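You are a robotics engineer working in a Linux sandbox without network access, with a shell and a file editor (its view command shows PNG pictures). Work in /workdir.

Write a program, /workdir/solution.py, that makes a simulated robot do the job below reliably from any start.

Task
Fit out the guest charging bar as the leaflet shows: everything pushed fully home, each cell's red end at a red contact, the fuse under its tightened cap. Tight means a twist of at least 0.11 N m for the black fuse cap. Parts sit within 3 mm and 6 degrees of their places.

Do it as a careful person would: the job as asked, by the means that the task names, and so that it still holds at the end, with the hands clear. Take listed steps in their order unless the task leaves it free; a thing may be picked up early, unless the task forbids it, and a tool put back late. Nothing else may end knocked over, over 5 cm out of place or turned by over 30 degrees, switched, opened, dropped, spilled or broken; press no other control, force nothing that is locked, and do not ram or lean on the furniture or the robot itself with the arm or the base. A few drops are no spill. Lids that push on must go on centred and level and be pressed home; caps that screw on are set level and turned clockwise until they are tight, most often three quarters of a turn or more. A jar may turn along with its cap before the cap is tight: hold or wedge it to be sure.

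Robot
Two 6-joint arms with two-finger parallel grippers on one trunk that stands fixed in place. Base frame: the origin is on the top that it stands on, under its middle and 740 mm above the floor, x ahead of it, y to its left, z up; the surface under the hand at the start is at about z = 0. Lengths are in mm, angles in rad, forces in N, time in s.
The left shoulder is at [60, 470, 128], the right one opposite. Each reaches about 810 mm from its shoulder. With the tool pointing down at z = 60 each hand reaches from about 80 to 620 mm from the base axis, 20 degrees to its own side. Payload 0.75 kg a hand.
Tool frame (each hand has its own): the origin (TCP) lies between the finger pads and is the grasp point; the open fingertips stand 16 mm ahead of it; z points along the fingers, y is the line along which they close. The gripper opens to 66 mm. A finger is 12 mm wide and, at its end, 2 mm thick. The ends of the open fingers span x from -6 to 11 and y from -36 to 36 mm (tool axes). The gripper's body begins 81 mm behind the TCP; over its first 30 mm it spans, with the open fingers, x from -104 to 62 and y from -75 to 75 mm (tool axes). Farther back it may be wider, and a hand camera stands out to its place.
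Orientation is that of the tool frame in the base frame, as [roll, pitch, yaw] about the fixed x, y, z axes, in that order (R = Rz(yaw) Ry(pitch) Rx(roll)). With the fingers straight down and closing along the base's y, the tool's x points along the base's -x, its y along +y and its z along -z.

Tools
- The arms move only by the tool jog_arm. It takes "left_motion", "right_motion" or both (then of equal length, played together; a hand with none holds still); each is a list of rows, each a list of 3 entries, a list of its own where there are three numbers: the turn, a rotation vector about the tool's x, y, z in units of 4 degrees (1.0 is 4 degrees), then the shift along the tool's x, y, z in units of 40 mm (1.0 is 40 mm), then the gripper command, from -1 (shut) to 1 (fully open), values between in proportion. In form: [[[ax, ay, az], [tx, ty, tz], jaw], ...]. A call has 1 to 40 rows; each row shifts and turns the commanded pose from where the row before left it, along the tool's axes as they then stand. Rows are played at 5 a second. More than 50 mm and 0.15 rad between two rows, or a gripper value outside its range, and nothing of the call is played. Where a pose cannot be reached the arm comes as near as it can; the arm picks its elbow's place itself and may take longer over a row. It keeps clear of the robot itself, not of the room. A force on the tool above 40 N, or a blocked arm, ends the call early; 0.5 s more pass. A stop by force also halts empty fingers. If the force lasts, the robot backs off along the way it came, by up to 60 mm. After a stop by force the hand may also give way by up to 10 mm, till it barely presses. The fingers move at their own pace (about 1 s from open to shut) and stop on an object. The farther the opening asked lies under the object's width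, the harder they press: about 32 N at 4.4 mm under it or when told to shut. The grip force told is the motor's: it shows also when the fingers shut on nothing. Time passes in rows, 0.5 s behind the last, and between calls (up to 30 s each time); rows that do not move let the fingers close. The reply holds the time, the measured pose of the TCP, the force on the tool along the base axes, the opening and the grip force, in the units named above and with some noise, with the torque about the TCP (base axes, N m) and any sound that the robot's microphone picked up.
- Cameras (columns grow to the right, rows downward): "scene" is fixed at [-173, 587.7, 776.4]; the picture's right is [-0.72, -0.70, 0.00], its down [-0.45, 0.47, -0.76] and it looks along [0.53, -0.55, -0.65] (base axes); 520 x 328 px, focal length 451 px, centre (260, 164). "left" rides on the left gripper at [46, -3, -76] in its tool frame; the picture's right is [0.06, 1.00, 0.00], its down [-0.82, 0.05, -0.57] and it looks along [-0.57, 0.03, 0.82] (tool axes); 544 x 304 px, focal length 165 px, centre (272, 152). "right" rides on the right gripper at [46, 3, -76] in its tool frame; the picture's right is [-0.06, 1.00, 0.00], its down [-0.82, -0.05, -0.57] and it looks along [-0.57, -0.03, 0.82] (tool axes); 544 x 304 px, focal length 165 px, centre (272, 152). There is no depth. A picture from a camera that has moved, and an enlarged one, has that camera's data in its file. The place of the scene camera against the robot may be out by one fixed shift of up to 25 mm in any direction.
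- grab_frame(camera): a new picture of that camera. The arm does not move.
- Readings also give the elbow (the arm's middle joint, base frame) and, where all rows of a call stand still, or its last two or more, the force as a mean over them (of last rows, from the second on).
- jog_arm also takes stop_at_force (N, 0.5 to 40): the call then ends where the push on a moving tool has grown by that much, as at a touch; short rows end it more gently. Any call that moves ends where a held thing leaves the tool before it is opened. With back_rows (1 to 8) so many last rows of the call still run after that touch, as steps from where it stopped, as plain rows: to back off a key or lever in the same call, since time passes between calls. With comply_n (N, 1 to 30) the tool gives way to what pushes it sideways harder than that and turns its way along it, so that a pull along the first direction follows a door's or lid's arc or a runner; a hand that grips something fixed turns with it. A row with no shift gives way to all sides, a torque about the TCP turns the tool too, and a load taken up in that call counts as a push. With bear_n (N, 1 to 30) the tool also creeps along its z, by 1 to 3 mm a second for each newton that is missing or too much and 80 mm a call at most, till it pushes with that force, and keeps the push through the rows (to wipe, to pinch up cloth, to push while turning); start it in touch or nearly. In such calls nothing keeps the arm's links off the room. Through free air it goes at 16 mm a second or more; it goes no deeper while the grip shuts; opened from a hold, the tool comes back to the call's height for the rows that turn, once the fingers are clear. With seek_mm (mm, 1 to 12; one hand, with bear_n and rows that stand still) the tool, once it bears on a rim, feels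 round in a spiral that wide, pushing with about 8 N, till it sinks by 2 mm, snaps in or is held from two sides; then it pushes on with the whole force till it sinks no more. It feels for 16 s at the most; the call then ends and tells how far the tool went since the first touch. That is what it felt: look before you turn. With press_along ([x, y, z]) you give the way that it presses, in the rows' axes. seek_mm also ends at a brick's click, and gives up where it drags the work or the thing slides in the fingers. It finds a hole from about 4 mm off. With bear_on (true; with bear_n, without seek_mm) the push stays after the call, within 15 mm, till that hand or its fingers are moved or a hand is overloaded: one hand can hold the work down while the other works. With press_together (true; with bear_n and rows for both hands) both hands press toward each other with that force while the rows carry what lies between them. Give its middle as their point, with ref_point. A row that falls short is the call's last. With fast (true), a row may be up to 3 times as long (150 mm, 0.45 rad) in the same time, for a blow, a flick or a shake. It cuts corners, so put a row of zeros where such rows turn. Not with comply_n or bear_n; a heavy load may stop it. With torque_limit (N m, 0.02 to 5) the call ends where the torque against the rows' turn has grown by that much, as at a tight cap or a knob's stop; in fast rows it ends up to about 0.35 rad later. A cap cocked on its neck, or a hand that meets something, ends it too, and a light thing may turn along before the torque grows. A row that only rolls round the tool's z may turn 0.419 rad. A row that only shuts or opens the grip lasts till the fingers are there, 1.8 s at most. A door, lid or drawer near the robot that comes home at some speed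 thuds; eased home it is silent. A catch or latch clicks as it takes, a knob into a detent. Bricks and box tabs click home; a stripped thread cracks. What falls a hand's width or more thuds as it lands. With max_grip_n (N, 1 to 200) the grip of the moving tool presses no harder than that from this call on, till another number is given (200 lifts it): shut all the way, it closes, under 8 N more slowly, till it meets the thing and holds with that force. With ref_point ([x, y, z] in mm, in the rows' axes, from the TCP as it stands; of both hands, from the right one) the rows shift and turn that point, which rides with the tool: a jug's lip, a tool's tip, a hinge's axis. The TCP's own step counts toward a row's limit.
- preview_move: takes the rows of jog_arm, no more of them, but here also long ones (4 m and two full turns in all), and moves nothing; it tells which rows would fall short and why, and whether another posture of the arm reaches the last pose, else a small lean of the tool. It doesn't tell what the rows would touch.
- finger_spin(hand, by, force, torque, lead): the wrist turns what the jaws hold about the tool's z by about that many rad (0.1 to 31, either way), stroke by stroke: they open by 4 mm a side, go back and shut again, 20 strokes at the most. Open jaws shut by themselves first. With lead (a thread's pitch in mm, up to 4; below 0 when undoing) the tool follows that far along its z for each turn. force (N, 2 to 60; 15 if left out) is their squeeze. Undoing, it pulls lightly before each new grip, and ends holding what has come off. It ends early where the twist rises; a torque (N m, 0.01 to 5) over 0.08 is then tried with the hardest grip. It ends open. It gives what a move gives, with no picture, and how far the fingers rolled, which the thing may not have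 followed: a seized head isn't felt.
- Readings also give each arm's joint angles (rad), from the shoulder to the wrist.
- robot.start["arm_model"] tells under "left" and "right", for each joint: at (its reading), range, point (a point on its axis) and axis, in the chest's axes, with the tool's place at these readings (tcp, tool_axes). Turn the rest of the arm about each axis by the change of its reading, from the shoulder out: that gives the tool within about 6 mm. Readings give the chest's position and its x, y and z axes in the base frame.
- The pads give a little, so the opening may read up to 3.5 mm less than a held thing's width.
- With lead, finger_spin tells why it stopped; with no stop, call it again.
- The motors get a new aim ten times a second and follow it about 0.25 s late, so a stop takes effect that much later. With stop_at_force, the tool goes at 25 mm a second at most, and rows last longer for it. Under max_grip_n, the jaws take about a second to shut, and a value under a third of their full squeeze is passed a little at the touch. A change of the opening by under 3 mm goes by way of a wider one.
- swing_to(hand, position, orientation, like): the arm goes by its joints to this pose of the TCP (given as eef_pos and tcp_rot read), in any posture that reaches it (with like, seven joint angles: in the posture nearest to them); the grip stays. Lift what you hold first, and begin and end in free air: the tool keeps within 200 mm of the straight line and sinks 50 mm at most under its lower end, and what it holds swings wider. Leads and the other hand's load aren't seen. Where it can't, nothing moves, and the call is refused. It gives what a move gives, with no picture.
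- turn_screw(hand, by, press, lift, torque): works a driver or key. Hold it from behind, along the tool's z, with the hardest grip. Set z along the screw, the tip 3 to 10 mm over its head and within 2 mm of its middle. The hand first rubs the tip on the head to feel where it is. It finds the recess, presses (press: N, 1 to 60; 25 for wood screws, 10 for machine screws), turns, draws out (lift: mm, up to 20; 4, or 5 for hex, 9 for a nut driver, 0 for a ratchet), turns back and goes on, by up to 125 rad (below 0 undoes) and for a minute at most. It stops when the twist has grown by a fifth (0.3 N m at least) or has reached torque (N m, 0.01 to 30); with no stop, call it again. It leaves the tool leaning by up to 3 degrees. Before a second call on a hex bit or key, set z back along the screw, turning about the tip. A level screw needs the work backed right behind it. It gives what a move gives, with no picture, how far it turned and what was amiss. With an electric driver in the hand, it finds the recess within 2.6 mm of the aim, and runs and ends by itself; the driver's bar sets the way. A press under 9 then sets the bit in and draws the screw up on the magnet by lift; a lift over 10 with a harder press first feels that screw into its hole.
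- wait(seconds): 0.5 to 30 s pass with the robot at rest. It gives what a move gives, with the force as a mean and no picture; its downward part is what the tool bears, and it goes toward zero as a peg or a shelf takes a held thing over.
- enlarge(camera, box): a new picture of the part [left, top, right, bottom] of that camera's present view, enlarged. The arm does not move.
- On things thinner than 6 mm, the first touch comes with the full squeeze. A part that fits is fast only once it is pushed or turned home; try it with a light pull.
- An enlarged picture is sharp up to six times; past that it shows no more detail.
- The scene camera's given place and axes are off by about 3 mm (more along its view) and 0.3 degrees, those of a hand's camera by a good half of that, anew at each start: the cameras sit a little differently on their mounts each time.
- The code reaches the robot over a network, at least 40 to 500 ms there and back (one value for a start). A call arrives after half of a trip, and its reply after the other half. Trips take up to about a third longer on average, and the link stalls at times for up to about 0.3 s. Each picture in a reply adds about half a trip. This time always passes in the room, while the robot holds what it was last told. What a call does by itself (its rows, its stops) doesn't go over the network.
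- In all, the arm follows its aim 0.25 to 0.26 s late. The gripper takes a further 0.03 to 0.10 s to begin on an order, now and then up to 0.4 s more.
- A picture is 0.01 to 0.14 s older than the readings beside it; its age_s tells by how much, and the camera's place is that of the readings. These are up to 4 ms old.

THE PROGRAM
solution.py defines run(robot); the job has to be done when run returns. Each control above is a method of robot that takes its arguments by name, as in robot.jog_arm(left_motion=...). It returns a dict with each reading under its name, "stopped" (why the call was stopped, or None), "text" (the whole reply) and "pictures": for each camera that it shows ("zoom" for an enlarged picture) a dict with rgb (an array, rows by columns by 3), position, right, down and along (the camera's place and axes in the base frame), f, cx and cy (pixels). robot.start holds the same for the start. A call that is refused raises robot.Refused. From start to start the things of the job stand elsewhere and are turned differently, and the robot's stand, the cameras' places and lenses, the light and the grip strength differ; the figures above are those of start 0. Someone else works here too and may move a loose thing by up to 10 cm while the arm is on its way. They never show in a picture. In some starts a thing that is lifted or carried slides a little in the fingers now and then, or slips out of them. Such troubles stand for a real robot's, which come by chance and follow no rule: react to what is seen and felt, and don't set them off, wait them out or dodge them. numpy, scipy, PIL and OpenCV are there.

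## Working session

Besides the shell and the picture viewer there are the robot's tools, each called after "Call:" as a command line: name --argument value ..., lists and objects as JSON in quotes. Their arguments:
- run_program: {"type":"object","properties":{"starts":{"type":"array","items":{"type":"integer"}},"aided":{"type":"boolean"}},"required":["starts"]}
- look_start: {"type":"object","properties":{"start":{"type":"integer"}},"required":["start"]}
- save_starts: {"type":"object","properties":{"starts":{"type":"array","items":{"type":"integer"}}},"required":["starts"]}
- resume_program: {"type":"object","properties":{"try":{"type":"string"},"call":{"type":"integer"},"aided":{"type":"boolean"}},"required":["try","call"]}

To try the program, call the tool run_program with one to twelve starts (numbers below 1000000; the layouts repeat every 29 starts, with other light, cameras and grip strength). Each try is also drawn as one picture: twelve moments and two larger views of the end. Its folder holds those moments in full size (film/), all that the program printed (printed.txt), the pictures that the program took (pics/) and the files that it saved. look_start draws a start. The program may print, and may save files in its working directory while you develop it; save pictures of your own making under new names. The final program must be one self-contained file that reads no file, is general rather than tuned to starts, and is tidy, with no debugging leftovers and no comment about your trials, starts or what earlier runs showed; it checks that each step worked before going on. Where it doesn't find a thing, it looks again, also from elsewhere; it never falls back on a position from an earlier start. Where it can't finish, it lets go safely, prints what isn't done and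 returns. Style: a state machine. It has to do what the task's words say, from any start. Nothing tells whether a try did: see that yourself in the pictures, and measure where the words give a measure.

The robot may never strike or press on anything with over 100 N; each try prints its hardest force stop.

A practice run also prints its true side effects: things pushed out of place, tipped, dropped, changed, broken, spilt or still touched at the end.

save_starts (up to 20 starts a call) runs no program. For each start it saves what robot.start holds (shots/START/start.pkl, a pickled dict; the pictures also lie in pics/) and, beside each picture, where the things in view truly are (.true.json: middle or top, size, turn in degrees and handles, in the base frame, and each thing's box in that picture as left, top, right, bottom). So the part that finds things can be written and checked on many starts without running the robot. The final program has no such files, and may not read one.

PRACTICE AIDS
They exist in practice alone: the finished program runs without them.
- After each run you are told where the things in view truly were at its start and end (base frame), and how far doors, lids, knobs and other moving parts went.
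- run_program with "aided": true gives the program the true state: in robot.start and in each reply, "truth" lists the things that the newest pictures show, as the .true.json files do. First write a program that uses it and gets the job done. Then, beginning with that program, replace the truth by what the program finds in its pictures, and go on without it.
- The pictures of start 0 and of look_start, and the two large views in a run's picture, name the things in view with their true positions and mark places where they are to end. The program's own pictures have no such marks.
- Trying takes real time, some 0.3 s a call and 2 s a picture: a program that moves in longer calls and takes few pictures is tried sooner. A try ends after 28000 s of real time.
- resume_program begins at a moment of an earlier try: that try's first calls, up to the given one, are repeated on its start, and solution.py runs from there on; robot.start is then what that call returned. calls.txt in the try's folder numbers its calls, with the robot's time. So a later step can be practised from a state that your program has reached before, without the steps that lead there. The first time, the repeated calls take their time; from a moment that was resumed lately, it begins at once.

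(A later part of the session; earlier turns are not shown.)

View /tmp/m.png

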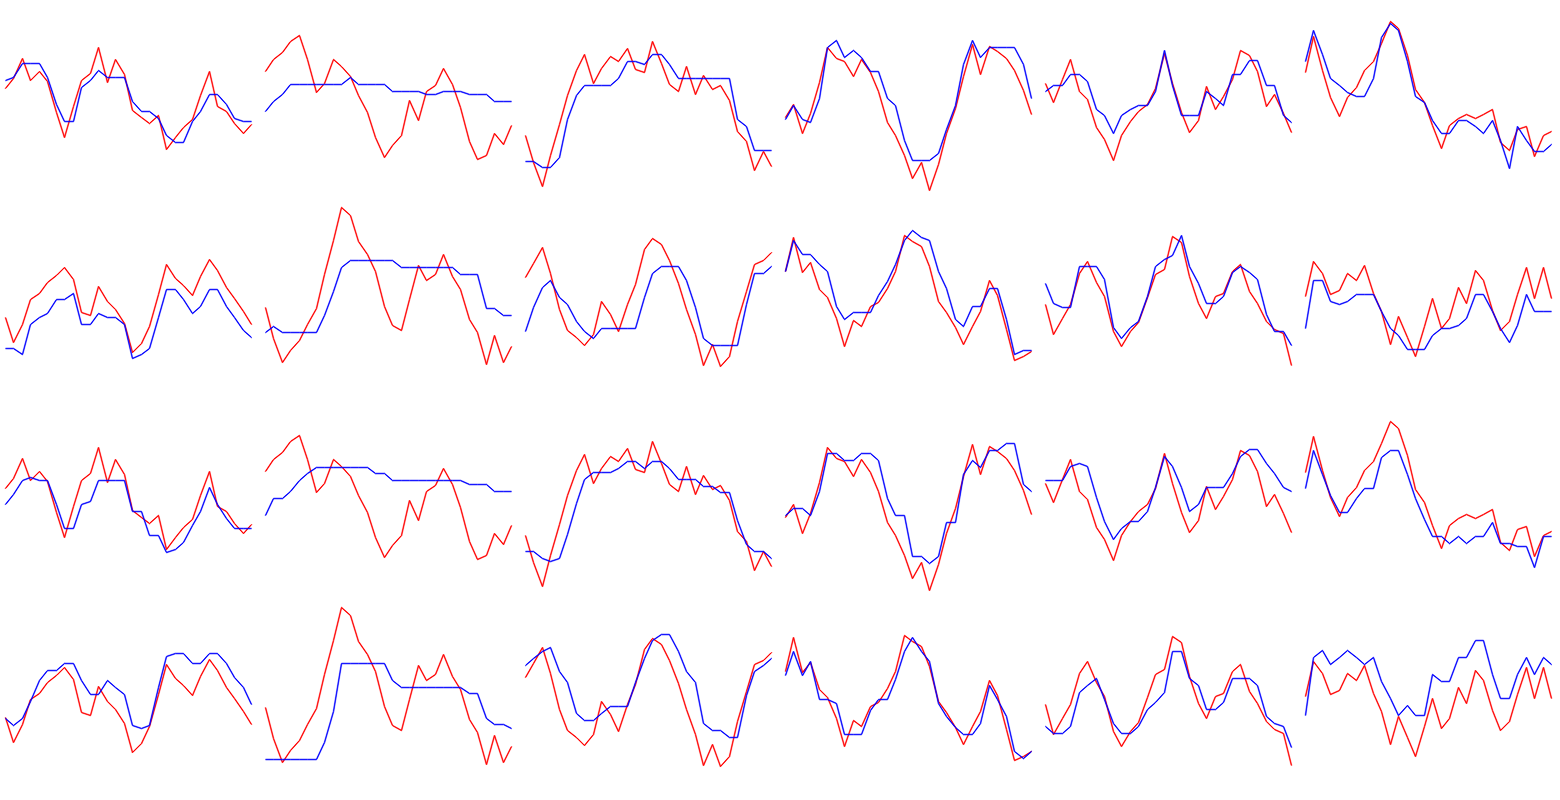

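```bash
cd /workdir && ls . dev dev/src runs && wc -l dev/src/*.py dev/*.py
```

```text
.:
dev
mont.py
pics
runs
shots
solution.py
start0
tab.py
tab.txt

dev:
__pycache__
build.py
cal.pkl
cal2.pkl
dv.py
models.py
parts.pkl
rb0.py
rec.py
rect.py
sol.py
src
t_bar.py
t_cal.py
t_dims.py
t_fric.py
t_kin.py
t_parts.py

dev/src:
10_geom.py
20_shape.py
25_things.py
30_vision.py
32_search.py
40_arm.py
50_calib.py

runs:
002_start1
004_start1
005_start0
005_start2
005_start3
005_start4
006_start22
006_start25
006_start6
007_start16
007_start19
008_start25
008_start44
   93 dev/src/10_geom.py
  133 dev/src/20_shape.py
  103 dev/src/25_things.py
  188 dev/src/30_vision.py
   81 dev/src/32_search.py
  140 dev/src/40_arm.py
   73 dev/src/50_calib.py
    3 dev/build.py
   53 dev/dv.py
   40 dev/models.py
   49 dev/rb0.py
   21 dev/rec.py
    6 dev/rect.py
  810 dev/sol.py
   28 dev/t_bar.py
   11 dev/t_cal.py
   43 dev/t_dims.py
   25 dev/t_fric.py
   45 dev/t_kin.py
   15 dev/t_parts.py
 1960 total
```

```bash
cd /workdir/dev && cat src/0*.py src/10_geom.py src/20_shape.py src/25_things.py
```

```text
"""Fits out the guest charging bar as its leaflet shows.

Things are located by fitting their shapes to the edges in the hand cameras' pictures.
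The fixed bar is the landmark on which the arms' readings are calibrated. A state machine
then finds, picks, inserts, presses and checks each part in the leaflet's order.
Lengths are in mm, angles in rad, and poses are 4 x 4 matrices.
"""
import itertools
from dataclasses import dataclass, field

import cv2
import numpy as np
from scipy.spatial import ConvexHull
from scipy.spatial.transform import Rotation

cv2.setNumThreads(1)

DEG = np.pi / 180
EX, EY, EZ = np.eye(3)


# ---------------------------------------------------------------- geometry

def norm(v):
    return np.linalg.norm(v, axis=-1)


def unit(v):
    v = np.asarray(v, float)
    return v / np.maximum(norm(v), 1e-9)[..., None]


def turn(rotvec):
    return cv2.Rodrigues(np.array(rotvec, float))[0]


def rotvec_of(matrix):
    return Rotation.from_matrix(matrix[:3, :3]).as_rotvec()


def pose(place=(0, 0, 0), axes=None):
    result = np.eye(4)
    result[:3, 3] = place
    if axes is not None:
        result[:3, :3] = axes
    return result


def spin(angle):
    return pose(axes=turn(EZ * angle))


def inv(frame):
    return pose(-frame[:3, :3].T @ frame[:3, 3], frame[:3, :3].T)


def apply(frame, points):
    return np.asarray(points, float) @ frame[:3, :3].T + frame[:3, 3]


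def shifted(frame, by):
    return pose(frame[:3, 3] + by, frame[:3, :3])


def nudged(frame, step):
    """The frame moved by [shift, turn], both along the outer axes and about its own origin."""
    return pose(frame[:3, 3] + step[:3], turn(step[3:6]) @ frame[:3, :3])


def gap(frame, base):
    """The step for which nudged(base, step) is frame."""
    return np.r_[frame[:3, 3] - base[:3, 3], rotvec_of(frame[:3, :3] @ base[:3, :3].T)]


def axes_from(z, y):
    z = unit(z)
    x = unit(np.cross(y, z))
    return np.column_stack([x, np.cross(z, x), z])


def lean_of(frame):
    return float(np.arccos(np.clip(frame[2, 2], -1, 1)))


def ramp(value, zero, one):
    return np.clip((value - zero) / (one - zero), 0, 1)


def sphere_points(count):
    k = np.arange(count) + 0.5
    z, around = 1 - 2 * k / count, k * np.pi * (3 - 5 ** 0.5)
    return np.column_stack([np.sqrt(1 - z * z) * np.cos(around), np.sqrt(1 - z * z) * np.sin(around), z])


# ---------------------------------------------------------------- shapes

STEP, DARK_INSIDE, LIGHT_INSIDE, DARK_LINE, LIGHT_LINE = range(5)
COLOURS = ("any", "white", "grey", "black", "red", "green", "yellow", "teal", "blue", "purple", "wood")
BOUNDING_WAYS = unit([w for w in itertools.product((-2.4, -1, 0, 1, 2.4), repeat=3)
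                      if max(np.abs(w)) > 1 and (0 in w or min(np.abs(w)) > 1)])


@dataclass
class Solid:
    """A convex piece of a thing."""
    points: np.ndarray
    colour: str = "any"
    weight: float = 1.0
    kind: int = STEP

    def planes(self):
        if len(self.points) <= 20:
            return np.unique(ConvexHull(self.points).equations.round(6), axis=0)
        return np.column_stack([BOUNDING_WAYS, -(self.points @ BOUNDING_WAYS.T).max(0)])


@dataclass
class Mark:
    """A closed line on a thing, anticlockwise from outside, seen where all its faces are."""
    points: np.ndarray
    faces: tuple
    kind: int = STEP
    weight: float = 1.0


@dataclass
class Outline:
    """Samples of the edges that a camera sees of a shape."""
    points: np.ndarray
    tangents: np.ndarray
    owners: np.ndarray

    def only(self, keep):
        return Outline(self.points[keep], self.tangents[keep], self.owners[keep])


class Shape:
    def __init__(self, solids, marks=()):
        self.solids, self.marks = list(solids), list(marks)
        pieces = self.solids + self.marks
        self.kinds = np.array([piece.kind for piece in pieces])
        self.weights = np.array([piece.weight for piece in pieces])
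        self.colours = np.array([COLOURS.index(s.colour) for s in self.solids] + [0] * len(self.marks))
        self.points = np.vstack([solid.points for solid in self.solids])
        self.low, self.high = self.points.min(0), self.points.max(0)
        self.centre = (self.low + self.high) / 2
        self.radius = norm(self.points - self.centre).max()
        planes = [solid.planes() for solid in self.solids]
        self.firsts = np.cumsum([0] + [len(p) for p in planes[:-1]])
        self.planes = np.vstack(planes).astype(np.float32)

    def distance(self, points):
        """About how far each point lies outside the shape; negative inside."""
        sides = np.asarray(points, np.float32) @ self.planes[:, :3].T + self.planes[:, 3]
        return np.maximum.reduceat(sides, self.firsts, axis=1).min(1)

    def hides(self, eye, points, owners=None, swell=-0.15):
        """Which points the shape hides from the eye; a point's own solid does not count."""
        if not len(points):
            return np.zeros(0, bool)
        start = (self.planes[:, :3] @ eye + self.planes[:, 3] - swell).astype(np.float32)
        slope = (points - eye).astype(np.float32) @ self.planes[:, :3].T
        slope[slope == 0] = 1e-9
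        cut = -start / slope
        enter = np.maximum.reduceat(np.where(slope < 0, cut, np.float32(0)), self.firsts, axis=1)
        leave = np.minimum.reduceat(np.where(slope > 0, cut, np.float32(1)), self.firsts, axis=1)
        through = np.maximum(enter, 0) < np.minimum(leave, 1)
        if owners is not None:
            own = np.flatnonzero(owners < len(self.solids))
            through[own, owners[own]] = False
        return through.any(1)

    def segments(self, eye):
        """The silhouettes of the solids and the marks that face the eye, as (from, to, owner)."""
        for k, solid in enumerate(self.solids):
            if solid.weight > 0:
                rays = solid.points - eye
                ahead = unit(rays.mean(0))
                seen = rays @ axes_from(ahead, EX if abs(ahead[0]) < 0.8 else EY)
                flat = (seen[:, :2] / np.maximum(seen[:, 2:], 1)).astype(np.float32)
                ring = solid.points[cv2.convexHull(flat, clockwise=True, returnPoints=False)[:, 0]]
                yield ring, np.roll(ring, -1, 0), np.full(len(ring), k)
        for k, mark in enumerate(self.marks, len(self.solids)):
            rays = unit(eye - mark.points)
            seen = np.all([(rays * face).sum(1) > 0.2 for face in mark.faces], axis=0)
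            yield mark.points[seen], np.roll(mark.points, -1, 0)[seen], np.full(seen.sum(), k)

    def outline(self, eye, spacing):
        starts, ends, owners = (np.concatenate(column) for column in zip(*self.segments(eye)))
        spans = ends - starts
        lengths = norm(np.cross(spans, unit(starts - eye))) + 1e-9
        total = np.cumsum(lengths)
        along = np.arange(spacing / 2, total[-1], spacing)
        k = np.searchsorted(total, along)
        points = ends[k] - spans[k] * ((total[k] - along) / lengths[k])[:, None]
        return Outline(points, unit(spans[k]), owners[k]).only(~self.hides(eye, points, owners[k]))


def box(xs, ys, zs, rounding=0.0):
    """Corner points of a box; a number in place of a range is a size about zero."""
    ranges = np.array([(-r / 2, r / 2) if np.isscalar(r) else sorted(r) for r in (xs, ys, zs)], float)
    signs = np.array(list(itertools.product((-1, 1), repeat=3)))
    corners = ranges.mean(1) + signs * ((ranges[:, 1] - ranges[:, 0]) / 2 - rounding)
    if not rounding:
        return corners
    octant = unit([w for w in itertools.product(range(5), repeat=3) if sum(w) == 4])
    return (corners[:, None] + rounding * signs[:, None] * octant).reshape(-1, 3)


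def circle(radius, z, x=0.0, y=0.0, count=40):
    around = np.arange(count) * 2 * np.pi / count
    return np.column_stack([x + radius * np.cos(around), y + radius * np.sin(around), np.full(count, z)])


def lathe(profile, x=0.0, y=0.0, count=40):
    return np.vstack([circle(radius, z, x, y, count) for radius, z in profile])


def rectangle(length, width, z, x=0.0, y=0.0):
    return np.array([[x + a * length / 2, y + b * width / 2, z] for a, b in ((-1, -1), (1, -1), (1, 1), (-1, 1))])


def rim(radius, z, up=1, weight=1.0, axes=np.eye(3)):
    """The near half of a cylinder's edge."""
    return Mark(circle(radius, z) @ axes.T, (axes @ EZ * up, circle(1, 0) @ axes.T), STEP, weight)


# ---------------------------------------------------------------- the things
# A part's frame has its origin where it is seated, z up and x along the line of its pins.

PLATE_TOP, PITCH, HOLDER_Y, HOLDER_TOP = 40.0, 88.0, -240.0, 47.2
BLOCK_TOP = 24.0
ALONG_X, ALONG_Y = turn(EY * 90 * DEG), turn(EX * 90 * DEG)

FINGER = Shape([
    Solid(np.vstack([rectangle(11.5, 2, 16, 2.75, 1), [[20, 4.5, -38], [20, 19, -38]], rectangle(45, 16.5, -55, -2.5, 14.75)])),
    Solid(np.array([[x, y, z] for y in (4.5, 23)
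                    for x, z in ((19, -39), (27, -44), (31, -53), (24, -62), (24, -81), (-25, -81), (-25, -55))]))])
FINGER_MIRRORED = Shape([Solid(solid.points * (1, -1, 1)) for solid in FINGER.solids])


def fingers(tool, opening):
    """The two fingers as (shape, pose)."""
    return [(FINGER, tool @ pose(EY * opening / 2)), (FINGER_MIRRORED, tool @ pose(-EY * opening / 2))]


def bar_shape():
    """The bar, from the table under its middle socket, with y away from the fuse holder."""
    sockets = PITCH * np.arange(-2, 3)
    solids = [Solid(box(83.6, (y - 41.65, y + 41.65), (PLATE_TOP - 3.6, PLATE_TOP), 1.8), "white", 1.0, LIGHT_INSIDE)
              for y in sockets]
    solids += [Solid(box(90, (-277, 222), (0, PLATE_TOP - 4)), weight=0),
               Solid(lathe([(7.3, PLATE_TOP - 4), (7.3, HOLDER_TOP - 0.1)], y=HOLDER_Y), weight=0),
               Solid(box(24, (-299, 244), (0, 7)), weight=0), Solid(box((45, 75), (-266, -246), (0, 22)), weight=0)]
    marks = [Mark(circle(24.66, PLATE_TOP, y=y, count=72), (EZ,), DARK_LINE, 1.5) for y in sockets]
    marks += [Mark(circle(2.65, PLATE_TOP, y=y + pin), (EZ,), DARK_INSIDE, 2.0) for y in sockets for pin in (-9.5, 9.5)]
    return Shape(solids, marks + [Mark(circle(7.55, HOLDER_TOP, y=HOLDER_Y), (EZ,), LIGHT_INSIDE, 2.0)])


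def round_pins():
    return [Solid(lathe([(2, 0), (2, -17), (1.4, -18.5), (0.3, -19)], x=x, count=12), weight=0.5) for x in (-9.5, 9.5)]


def usb_plug():
    return [Solid(box(12, 4.5, (-12, 0)), weight=0.7)]


def usb_charger_shape(colour):
    port = Mark(rectangle(14.1, 6.4, 40), (EZ,), LIGHT_LINE, 2.0) if colour == "black" \
        else Mark(rectangle(13.3, 5.7, 40), (EZ,), DARK_INSIDE, 2.0)
    return Shape([Solid(box(38, 26, (0, 40), 4), colour)] + round_pins(), [port])


def adaptor_shape():
    slots = [Mark(rectangle(3.4, 8.5, 28, x=x), (EZ,), LIGHT_LINE, 1.5) for x in (-6.35, 6.35)]
    return Shape([Solid(box(38, 36, (0, 28), 4), "red")] + round_pins(), slots)


def flat_pin_shape():
    pins = [Solid(box((x - 0.75, x + 0.75), 6.3, (-16, 0)), weight=0.5) for x in (-6.35, 6.35)]
    return Shape([Solid(box(28, 28, (0, 30), 4), "blue")] + pins, [Mark(rectangle(12.2, 5, 30), (EZ,), DARK_INSIDE, 2.0)])


def blank_shape():
    return Shape([Solid(lathe([(18, 0), (18, 2.5)]), "green"), Solid(box(26, 5, (0.5, 19), 2), "green")] + round_pins(),
                 [rim(18, 2.5, weight=0.4)])


def cell_charger_shape():
    solids = [Solid(box(62, 50, (0, 24), 3.2), "grey")] + round_pins()
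    for y in (-12.5, 12.5):
        solids += [Solid(box((26.3, 29.1), (y - 6, y + 6), (24, 37.6)), "red", 1.5),
                   Solid(box((-29.1, -26.3), (y - 6, y + 6), (24, 37.6)), weight=0.5)]
        for xs in ((14.3, 20.2), (-20.2, -14.3)):
            solids += [Solid(box(xs, (y + near, y + far), (24, top)), "black", 0.7, DARK_INSIDE)
                       for near, far, top in ((7.65, 10.1, 33), (-10.1, -7.65, 33), (-10.1, 10.1, 26))]
    return Shape(solids)


def night_light_shape():
    bulb = lathe([(6.5, 16), (12.7, 23), (14, 32), (10.1, 41), (3.5, 46), (0.2, 47)])
    return Shape([Solid(bulb, "yellow"), Solid(box(19, 10.5, (0, 17), 1.5), "white")] + usb_plug())


def fan_shape():
    rims = [rim(21, 6 * side, side, 0.5, ALONG_Y) for side in (-1, 1)]
    for mark in rims:
        mark.points = mark.points + 46 * EZ
    head = lathe([(21, -6), (21, 6)]) @ ALONG_Y.T + 46 * EZ
    return Shape([Solid(head, "teal"), Solid(box(18, 10, (0, 30), 1.5), "teal")] + usb_plug(), rims)


def cell_shape():
    """A cell from its middle, with z toward the red end."""
    return Shape([Solid(lathe([(7.05, -25), (7.05, 14.25)]), "purple"), Solid(lathe([(7.05, 14.25), (7.05, 24)]), "red"),
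                  Solid(lathe([(2.7, 24), (2.7, 25.3)]), weight=0)])


def cap_shape():
    return Shape([Solid(lathe([(11.75, 0), (12.1, 24), (12.1, 26)]), "black")], [rim(12.1, 26, weight=0.5)])


def fuse_shape():
    return Shape([Solid(lathe([(3.15, 0), (3.15, 32)]))], [rim(3.15, 32), Mark(circle(3.15, 26), (circle(1, 0),))])


BAR = bar_shape()
BLOCK = Shape([Solid(box(136, 450, (3, BLOCK_TOP)), "wood"), Solid(box(136, 450, (0, 3)), weight=0)])
cat: 'src/0*.py': No such file or directory
```

```bash
cd /workdir/dev && cat src/30_vision.py src/32_search.py
```

```text
# ---------------------------------------------------------------- seeing

HUES = {"red": (358, 12), "green": (128, 24), "yellow": (47, 9), "teal": (180, 16),
        "blue": (218, 17), "purple": (262, 22), "wood": (25, 12)}


def likeness(colour, rgb):
    """How well white-balanced pixels, 1 being a socket's white, go with a named colour: 0 to 1."""
    if colour == "any":
        return np.ones(rgb.shape[:-1], np.float32)
    hue, saturation, value = np.moveaxis(cv2.cvtColor(np.maximum(rgb, 1e-3), cv2.COLOR_RGB2HSV), -1, 0)
    saturation = saturation * value / (value + 0.03)
    if colour in HUES:
        middle, width = HUES[colour]
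        off = np.abs((hue - middle + 180) % 360 - 180)
        least = 0.22 if colour == "wood" else 0.3
        return ramp(off, width * 1.4, width * 0.8) * ramp(saturation, least, least + 0.15)
    if colour == "black":
        return ramp(value, 0.48, 0.32) * ramp(saturation, 0.5, 0.35)
    return ramp(value, 0.13, 0.25) * ramp(saturation, 0.38, 0.25)


class View:
    """A picture with the pose of its camera, whose x, y, z are right, down and along."""

    def __init__(self, picture, camera, white, covers=()):
        self.rgb, self.f = picture["rgb"], float(picture["f"])
        self.centre = np.array([picture["cx"], picture["cy"]], float) - 0.5
        self.size = np.array(self.rgb.shape[1::-1])
        self.camera, self.white, self.covers = camera, np.float32(white), list(covers)
        self.blurred = {}

    def image(self, level=0):
        if level not in self.blurred:
            self.blurred[level] = cv2.GaussianBlur(self.rgb / self.white, (0, 0), 0.6 * 2 ** level)
        return self.blurred[level]

    def project(self, points):
        local = apply(inv(self.camera), points)
        depth = np.maximum(local[..., 2], 1.0)
        return self.f * local[..., :2] / depth[..., None] + self.centre, depth

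    def rays(self, pixels):
        flat = (np.asarray(pixels, float) - self.centre) / self.f
        return flat @ self.camera[:3, :2].T + self.camera[:3, 2]

    def on_level(self, pixels, z):
        rays = self.rays(pixels)
        return self.camera[:3, 3] + rays * ((z - self.camera[2, 3]) / np.minimum(rays[..., 2:], -1e-3))

    def shows(self, points, others=(), border=3):
        """Which points are in the picture, hidden neither by the fingers nor by the other things."""
        pixels, depth = self.project(points)
        seen = np.all((pixels > border) & (pixels < self.size - 1 - border), axis=1) & (depth > 20)
        eye = self.camera[:3, 3]
        rays = unit(points - eye)
        for shape, frame in [(s, self.camera @ f) for s, f in self.covers] + list(others):
            near = seen & (norm(np.cross(apply(frame, shape.centre) - eye, rays)) < shape.radius + 2)
            if near.any():
                back = inv(frame)
                seen[near] = ~shape.hides(apply(back, eye), apply(back, points[near] - 3 * rays[near]), swell=0.7)
        return seen

    def sample(self, pixels, level=0):
        pixels = pixels.astype(np.float32)
        return cv2.remap(self.image(level), pixels[..., 0], pixels[..., 1], cv2.INTER_LINEAR,
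                         borderMode=cv2.BORDER_REPLICATE)


def contrast(change, level):
    """The size of a colour change against the local brightness; hue counts more than shade."""
    shade = change.mean(-1)
    return np.sqrt(shade ** 2 + 1.5 * ((change - shade[..., None]) ** 2).sum(-1)) / (level + 0.12)


class Scan:
    """How much each place across a shape's expected edges looks like such an edge in one view."""
    HALF = 12

    def __init__(self, view, shape, frame, reach, others=()):
        eye = apply(inv(frame), view.camera[:3, 3])
        pixel = norm(np.clip(eye, shape.low, shape.high) - eye) / view.f
        self.spacing = max(3.5 * pixel, 0.35 * reach, min(shape.radius / 45, 1.6))
        line = shape.outline(eye, self.spacing)
        line = line.only(view.shows(apply(frame, line.points), others))
        self.line, self.count = line, len(line.points)
        if not self.count:
            return
        points = apply(frame, line.points)
        self.pixels, depth = view.project(points)
        along = unit(view.project(points + 0.1 * line.tangents @ frame[:3, :3].T)[0] - self.pixels)
        self.normals = np.column_stack([-along[:, 1], along[:, 0]])
        self.pixel = float(np.median(depth)) / view.f
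        level = int(np.clip(np.ceil(np.log2(reach / self.pixel / (self.HALF - 2))), 0, 3))
        self.step = 2 ** level
        self.reach = max(reach / self.pixel, 2.0)
        slant = (self.normals * (self.pixels - view.centre)).sum(1) / view.f
        pull = np.column_stack([self.normals, -slant]) @ view.camera[:3, :3].T * (view.f / depth)[:, None]
        self.jacobian = np.hstack([pull, np.cross(points - frame[:3, 3], pull)])
        self.weights = shape.weights[line.owners]
        self.find_peaks(view, level, along, shape.kinds[line.owners], shape.colours[line.owners])

    def find_peaks(self, view, level, along, kinds, colours):
        offsets = np.arange(-self.HALF - 3, self.HALF + 4) * self.step
        across = self.pixels[:, None] + offsets[:, None] * self.normals[:, None]
        before, middle, after = (view.sample(across + k * 1.3 * self.step * along[:, None], level) for k in (-1, 0, 1))
        profile = (before + middle + after) / 3
        shade = profile.mean(-1)
        light = shade[:, self.HALF - 2:self.HALF + 9].mean(1, keepdims=True)
        change = profile[:, 3:-1] - profile[:, 1:-3]
        strength = contrast(change, light)
        strength[kinds == DARK_INSIDE] *= change[kinds == DARK_INSIDE].mean(-1) > 0
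        strength[kinds == LIGHT_INSIDE] *= change[kinds == LIGHT_INSIDE].mean(-1) < 0
        pale = profile[..., 1:].mean(-1)
        ridge = (pale[:, 2:-2] - (pale[:, :-4] + pale[:, 4:]) / 2) / (light + 0.12)
        strength[kinds == DARK_LINE] = 2 * np.maximum(-ridge[kinds == DARK_LINE], 0)
        strength[kinds == LIGHT_LINE] = np.maximum(ridge[kinds == LIGHT_LINE], 0)
        left, here, right = strength[:, :-2], strength[:, 1:-1], strength[:, 2:]
        askew = contrast((after - before)[:, 3:-3], light) / 1.3
        self.merit = here ** 2 / (here ** 2 + 0.06 ** 2 + 4 * askew ** 2) * ((here >= left) & (here > right))
        self.merit *= 0.6 + 0.4 * here / (cv2.dilate(here, np.ones((1, 9), np.uint8)) + 1e-6)
        for colour in np.unique(colours[colours > 0]):
            rows = colours == colour
            inside = likeness(COLOURS[colour], profile[rows])
            self.merit[rows] *= 0.15 + 0.85 * np.maximum(inside[:, :-6], inside[:, 1:-5])
        bend = np.minimum(left - 2 * here + right, -1e-6)
        self.places = offsets[3:-3] + self.step * np.clip((left - right) / (2 * bend), -0.5, 0.5)

    def match(self, expected, spread):
        """For each sample the offset of the best edge near the expected one, and its merit."""
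        merit = self.merit * np.exp(-0.5 * ((self.places - expected[:, None]) / spread) ** 2)
        best = merit.argmax(1)
        rows = np.arange(self.count)
        return self.places[rows, best], merit[rows, best]


@dataclass
class Fit:
    frame: np.ndarray
    support: float = 0.0
    length: float = 0.0
    information: np.ndarray = field(default_factory=lambda: np.zeros((6, 6)))


def stiffness(shift, angle, axes=np.eye(3)):
    """The information of a pose known to these spreads along and about the given axes."""
    spreads = np.r_[np.broadcast_to(shift, 3), np.broadcast_to(angle, 3)]
    both = np.kron(np.eye(2), axes)
    return both @ np.diag(1 / spreads ** 2) @ both.T


def fit_shape(views, shape, frame, reaches, prior=None, others=(), slack=0.0):
    """Move a shape until its edges lie on the pictures' edges, searching as far as each reach in turn.

    The prior is (pose, information). All views but the last may be off by about the slack."""
    anchor, hold = prior if prior is not None else (frame, stiffness(100.0, 3.0))
    size = 6 + 3 * (len(views) - 1)
    result = Fit(frame)
    for reach in reaches:
        scans = [(k, Scan(view, shape, frame, reach, others)) for k, view in enumerate(views)]
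        scans = [(k, scan) for k, scan in scans if scan.count > 5]
        if not scans:
            return Fit(frame)
        step = np.zeros(size)
        for narrowing in (0.6, 0.45, 0.3, 0.3):
            seen, pull = np.zeros((size, size)), np.zeros(size)
            found = length = 0.0
            for k, scan in scans:
                rows = np.zeros((scan.count, size))
                rows[:, :6] = scan.jacobian
                if k < len(views) - 1:
                    rows[:, 6 + 3 * k:9 + 3 * k] = scan.jacobian[:, :3]
                spread = max(scan.reach * narrowing, 0.9)
                offset, merit = scan.match(rows @ step, spread)
                weights = merit * scan.weights / (1.5 * spread) ** 2
                seen += rows.T @ (rows * weights[:, None])
                pull += rows.T @ (offset * weights)
                found += (merit * scan.weights).sum() * scan.spacing
                length += scan.weights.sum() * scan.spacing
            system = seen + np.diag(np.r_[np.zeros(6), np.full(size - 6, 1 / max(slack, 1e-3) ** 2)])
            system[:6, :6] += hold + stiffness(3 * reach, 3 * reach / shape.radius)
            pull[:6] += hold @ gap(anchor, frame)
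            step = np.linalg.solve(system, pull)
        frame = nudged(frame, step)
        result = Fit(frame, found / length, length, seen[:6, :6])
    return result


class Templates:
    """A shape's outlines from all around, for finding it in any attitude."""
    SAMPLES, ROLLS, WAYS = 64, 30, 16

    def __init__(self, shape, folds):
        self.shape = shape
        if folds == 0:
            sides = np.array([[0, np.sin(a), np.cos(a)] for a in np.linspace(0.05, np.pi - 0.05, 17)])
        else:
            sides = sphere_points(220)
            sides = sides[sides[:, 1] >= 0] if folds == 2 else sides
        rolls = np.array([turn(EZ * 2 * np.pi * k / self.ROLLS) for k in range(self.ROLLS)])
        lines = [shape.outline(shape.centre + 220 * side, 0.5) for side in sides]
        self.lengths = np.array([shape.weights[line.owners].sum() / 2 for line in lines])
        lines = [line.only(np.linspace(0, len(line.points) - 1, self.SAMPLES).astype(int)) for line in lines]
        self.points = np.float32([line.points - shape.centre for line in lines])
        self.tangents = np.float32([line.tangents for line in lines])
        self.owners = np.array([line.owners for line in lines])
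        facing = np.array([axes_from(-side, EX).T for side in sides])
        self.turns = np.float32(rolls[None] @ facing[:, None]).reshape(-1, 3, 3)
        self.sides = np.repeat(np.arange(len(sides)), self.ROLLS)

    def responses(self, view, places, scale):
        """For each colour of the shape and each way that an edge may face, a map of how it fits."""
        level = int(np.clip(round(np.log2(scale * view.f / norm(places[0, 0] - view.camera[:3, 3]))), 0, 3))
        patch = view.sample(view.project(places)[0], level)
        coarse = places[1::3, 1::3]
        seen = view.shows(coarse.reshape(-1, 3)).reshape(coarse.shape[:2]).astype(np.uint8)
        seen = cv2.erode(cv2.resize(seen, patch.shape[:2], interpolation=cv2.INTER_NEAREST), np.ones((5, 5))) > 0
        light = cv2.blur(patch.mean(-1), (5, 5))
        dx, dy = (cv2.Sobel(patch, -1, a, 1 - a) / 4 for a in (1, 0))
        colours = np.unique(self.shape.colours)
        likes = [cv2.blur(likeness(COLOURS[c], patch), (3, 3)) for c in colours]
        maps = np.zeros((len(colours), self.WAYS) + seen.shape, np.uint8)
        for way in range(self.WAYS):
            c, s = np.float32([np.cos(2 * np.pi * way / self.WAYS), np.sin(2 * np.pi * way / self.WAYS)])
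            across, along = contrast(c * dx + s * dy, light) ** 2, contrast(c * dy - s * dx, light) ** 2
            edge = across / (across + 0.09 ** 2 + 4 * along)
            for k, like in enumerate(likes):
                out = (round(2 * float(s)), round(2 * float(c)))
                value = edge * (0.15 + 0.85 * np.roll(like, out, (0, 1)))
                if COLOURS[colours[k]] in HUES:
                    value *= 1 - 0.5 * np.roll(like, (-out[0], -out[1]), (0, 1))
                value = cv2.dilate(np.where(seen, value, 0.25).astype(np.float32), np.ones((3, 3)))
                maps[k, way] = 127 * (cv2.blur(value, (3, 3)) + cv2.dilate(value, np.ones((3, 3))))
        return maps, np.searchsorted(colours, self.shape.colours)

    def search(self, view, middle, radius, count, allowed=None):
        """The poses, with their centre within about radius of middle, that match the view best."""
        shape, eye = self.shape, view.camera[:3, 3]
        distance, axes = norm(middle - eye), axes_from(middle - eye, view.camera[:3, 1])
        scale = shape.radius / 32
        steps = int(np.ceil(radius / scale / 2))
        half = 2 * steps + 42
        grid = np.arange(-half, half + 1) * scale
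        maps, colour_of = self.responses(view, middle + grid[:, None] * axes[:, 0] + grid[:, None, None] * axes[:, 1], scale)
        windows = np.lib.stride_tricks.sliding_window_view(maps, (4 * steps + 1,) * 2, (2, 3))[..., ::2, ::2]
        tried = np.arange(len(self.turns)) if allowed is None else np.flatnonzero(allowed(axes @ self.turns))
        scores, places = np.zeros(len(tried)), np.zeros(len(tried), int)
        batch = max(1, 60000 // (2 * steps + 1) ** 2)
        for first in range(0, len(tried), batch):
            some = slice(first, first + batch)
            turns, sides = self.turns[tried[some]].transpose(0, 2, 1), self.sides[tried[some]]
            points, tangents, owners = self.points[sides] @ turns, self.tangents[sides] @ turns, self.owners[sides]
            cells = np.clip(np.rint(points[..., :2] / (1 + points[..., 2:] / distance) / scale).astype(int) + 42, 0, 84)
            ways = np.rint(np.arctan2(tangents[..., 0], -tangents[..., 1]) * self.WAYS / (2 * np.pi)).astype(int)
            values = windows[colour_of[owners], ways % self.WAYS, cells[..., 1], cells[..., 0]]
            weights = np.float32(shape.weights[owners])[:, None]
            means = (weights @ values.reshape(len(sides), self.SAMPLES, -1).astype(np.float32))[:, 0] / weights.sum(2)
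            scores[some], places[some] = (means.max(1) / 254 - 0.25) * self.lengths[sides] ** 0.5, means.argmax(1)
        found = []
        for k in np.argsort(-scores)[:12 * count]:
            attitude = axes @ self.turns[tried[k]]
            if all(np.trace(attitude.T @ other[:3, :3]) < 1 + 2 * np.cos(22 * DEG) for other in found):
                row, column = np.array(divmod(places[k], 2 * steps + 1)) - steps
                centre = middle + 2 * scale * (column * axes[:, 0] + row * axes[:, 1])
                attitude = axes_from(attitude[:, 2], attitude[:, 1])
                found.append(pose(centre - attitude @ shape.centre, attitude))
        return found[:count]
```

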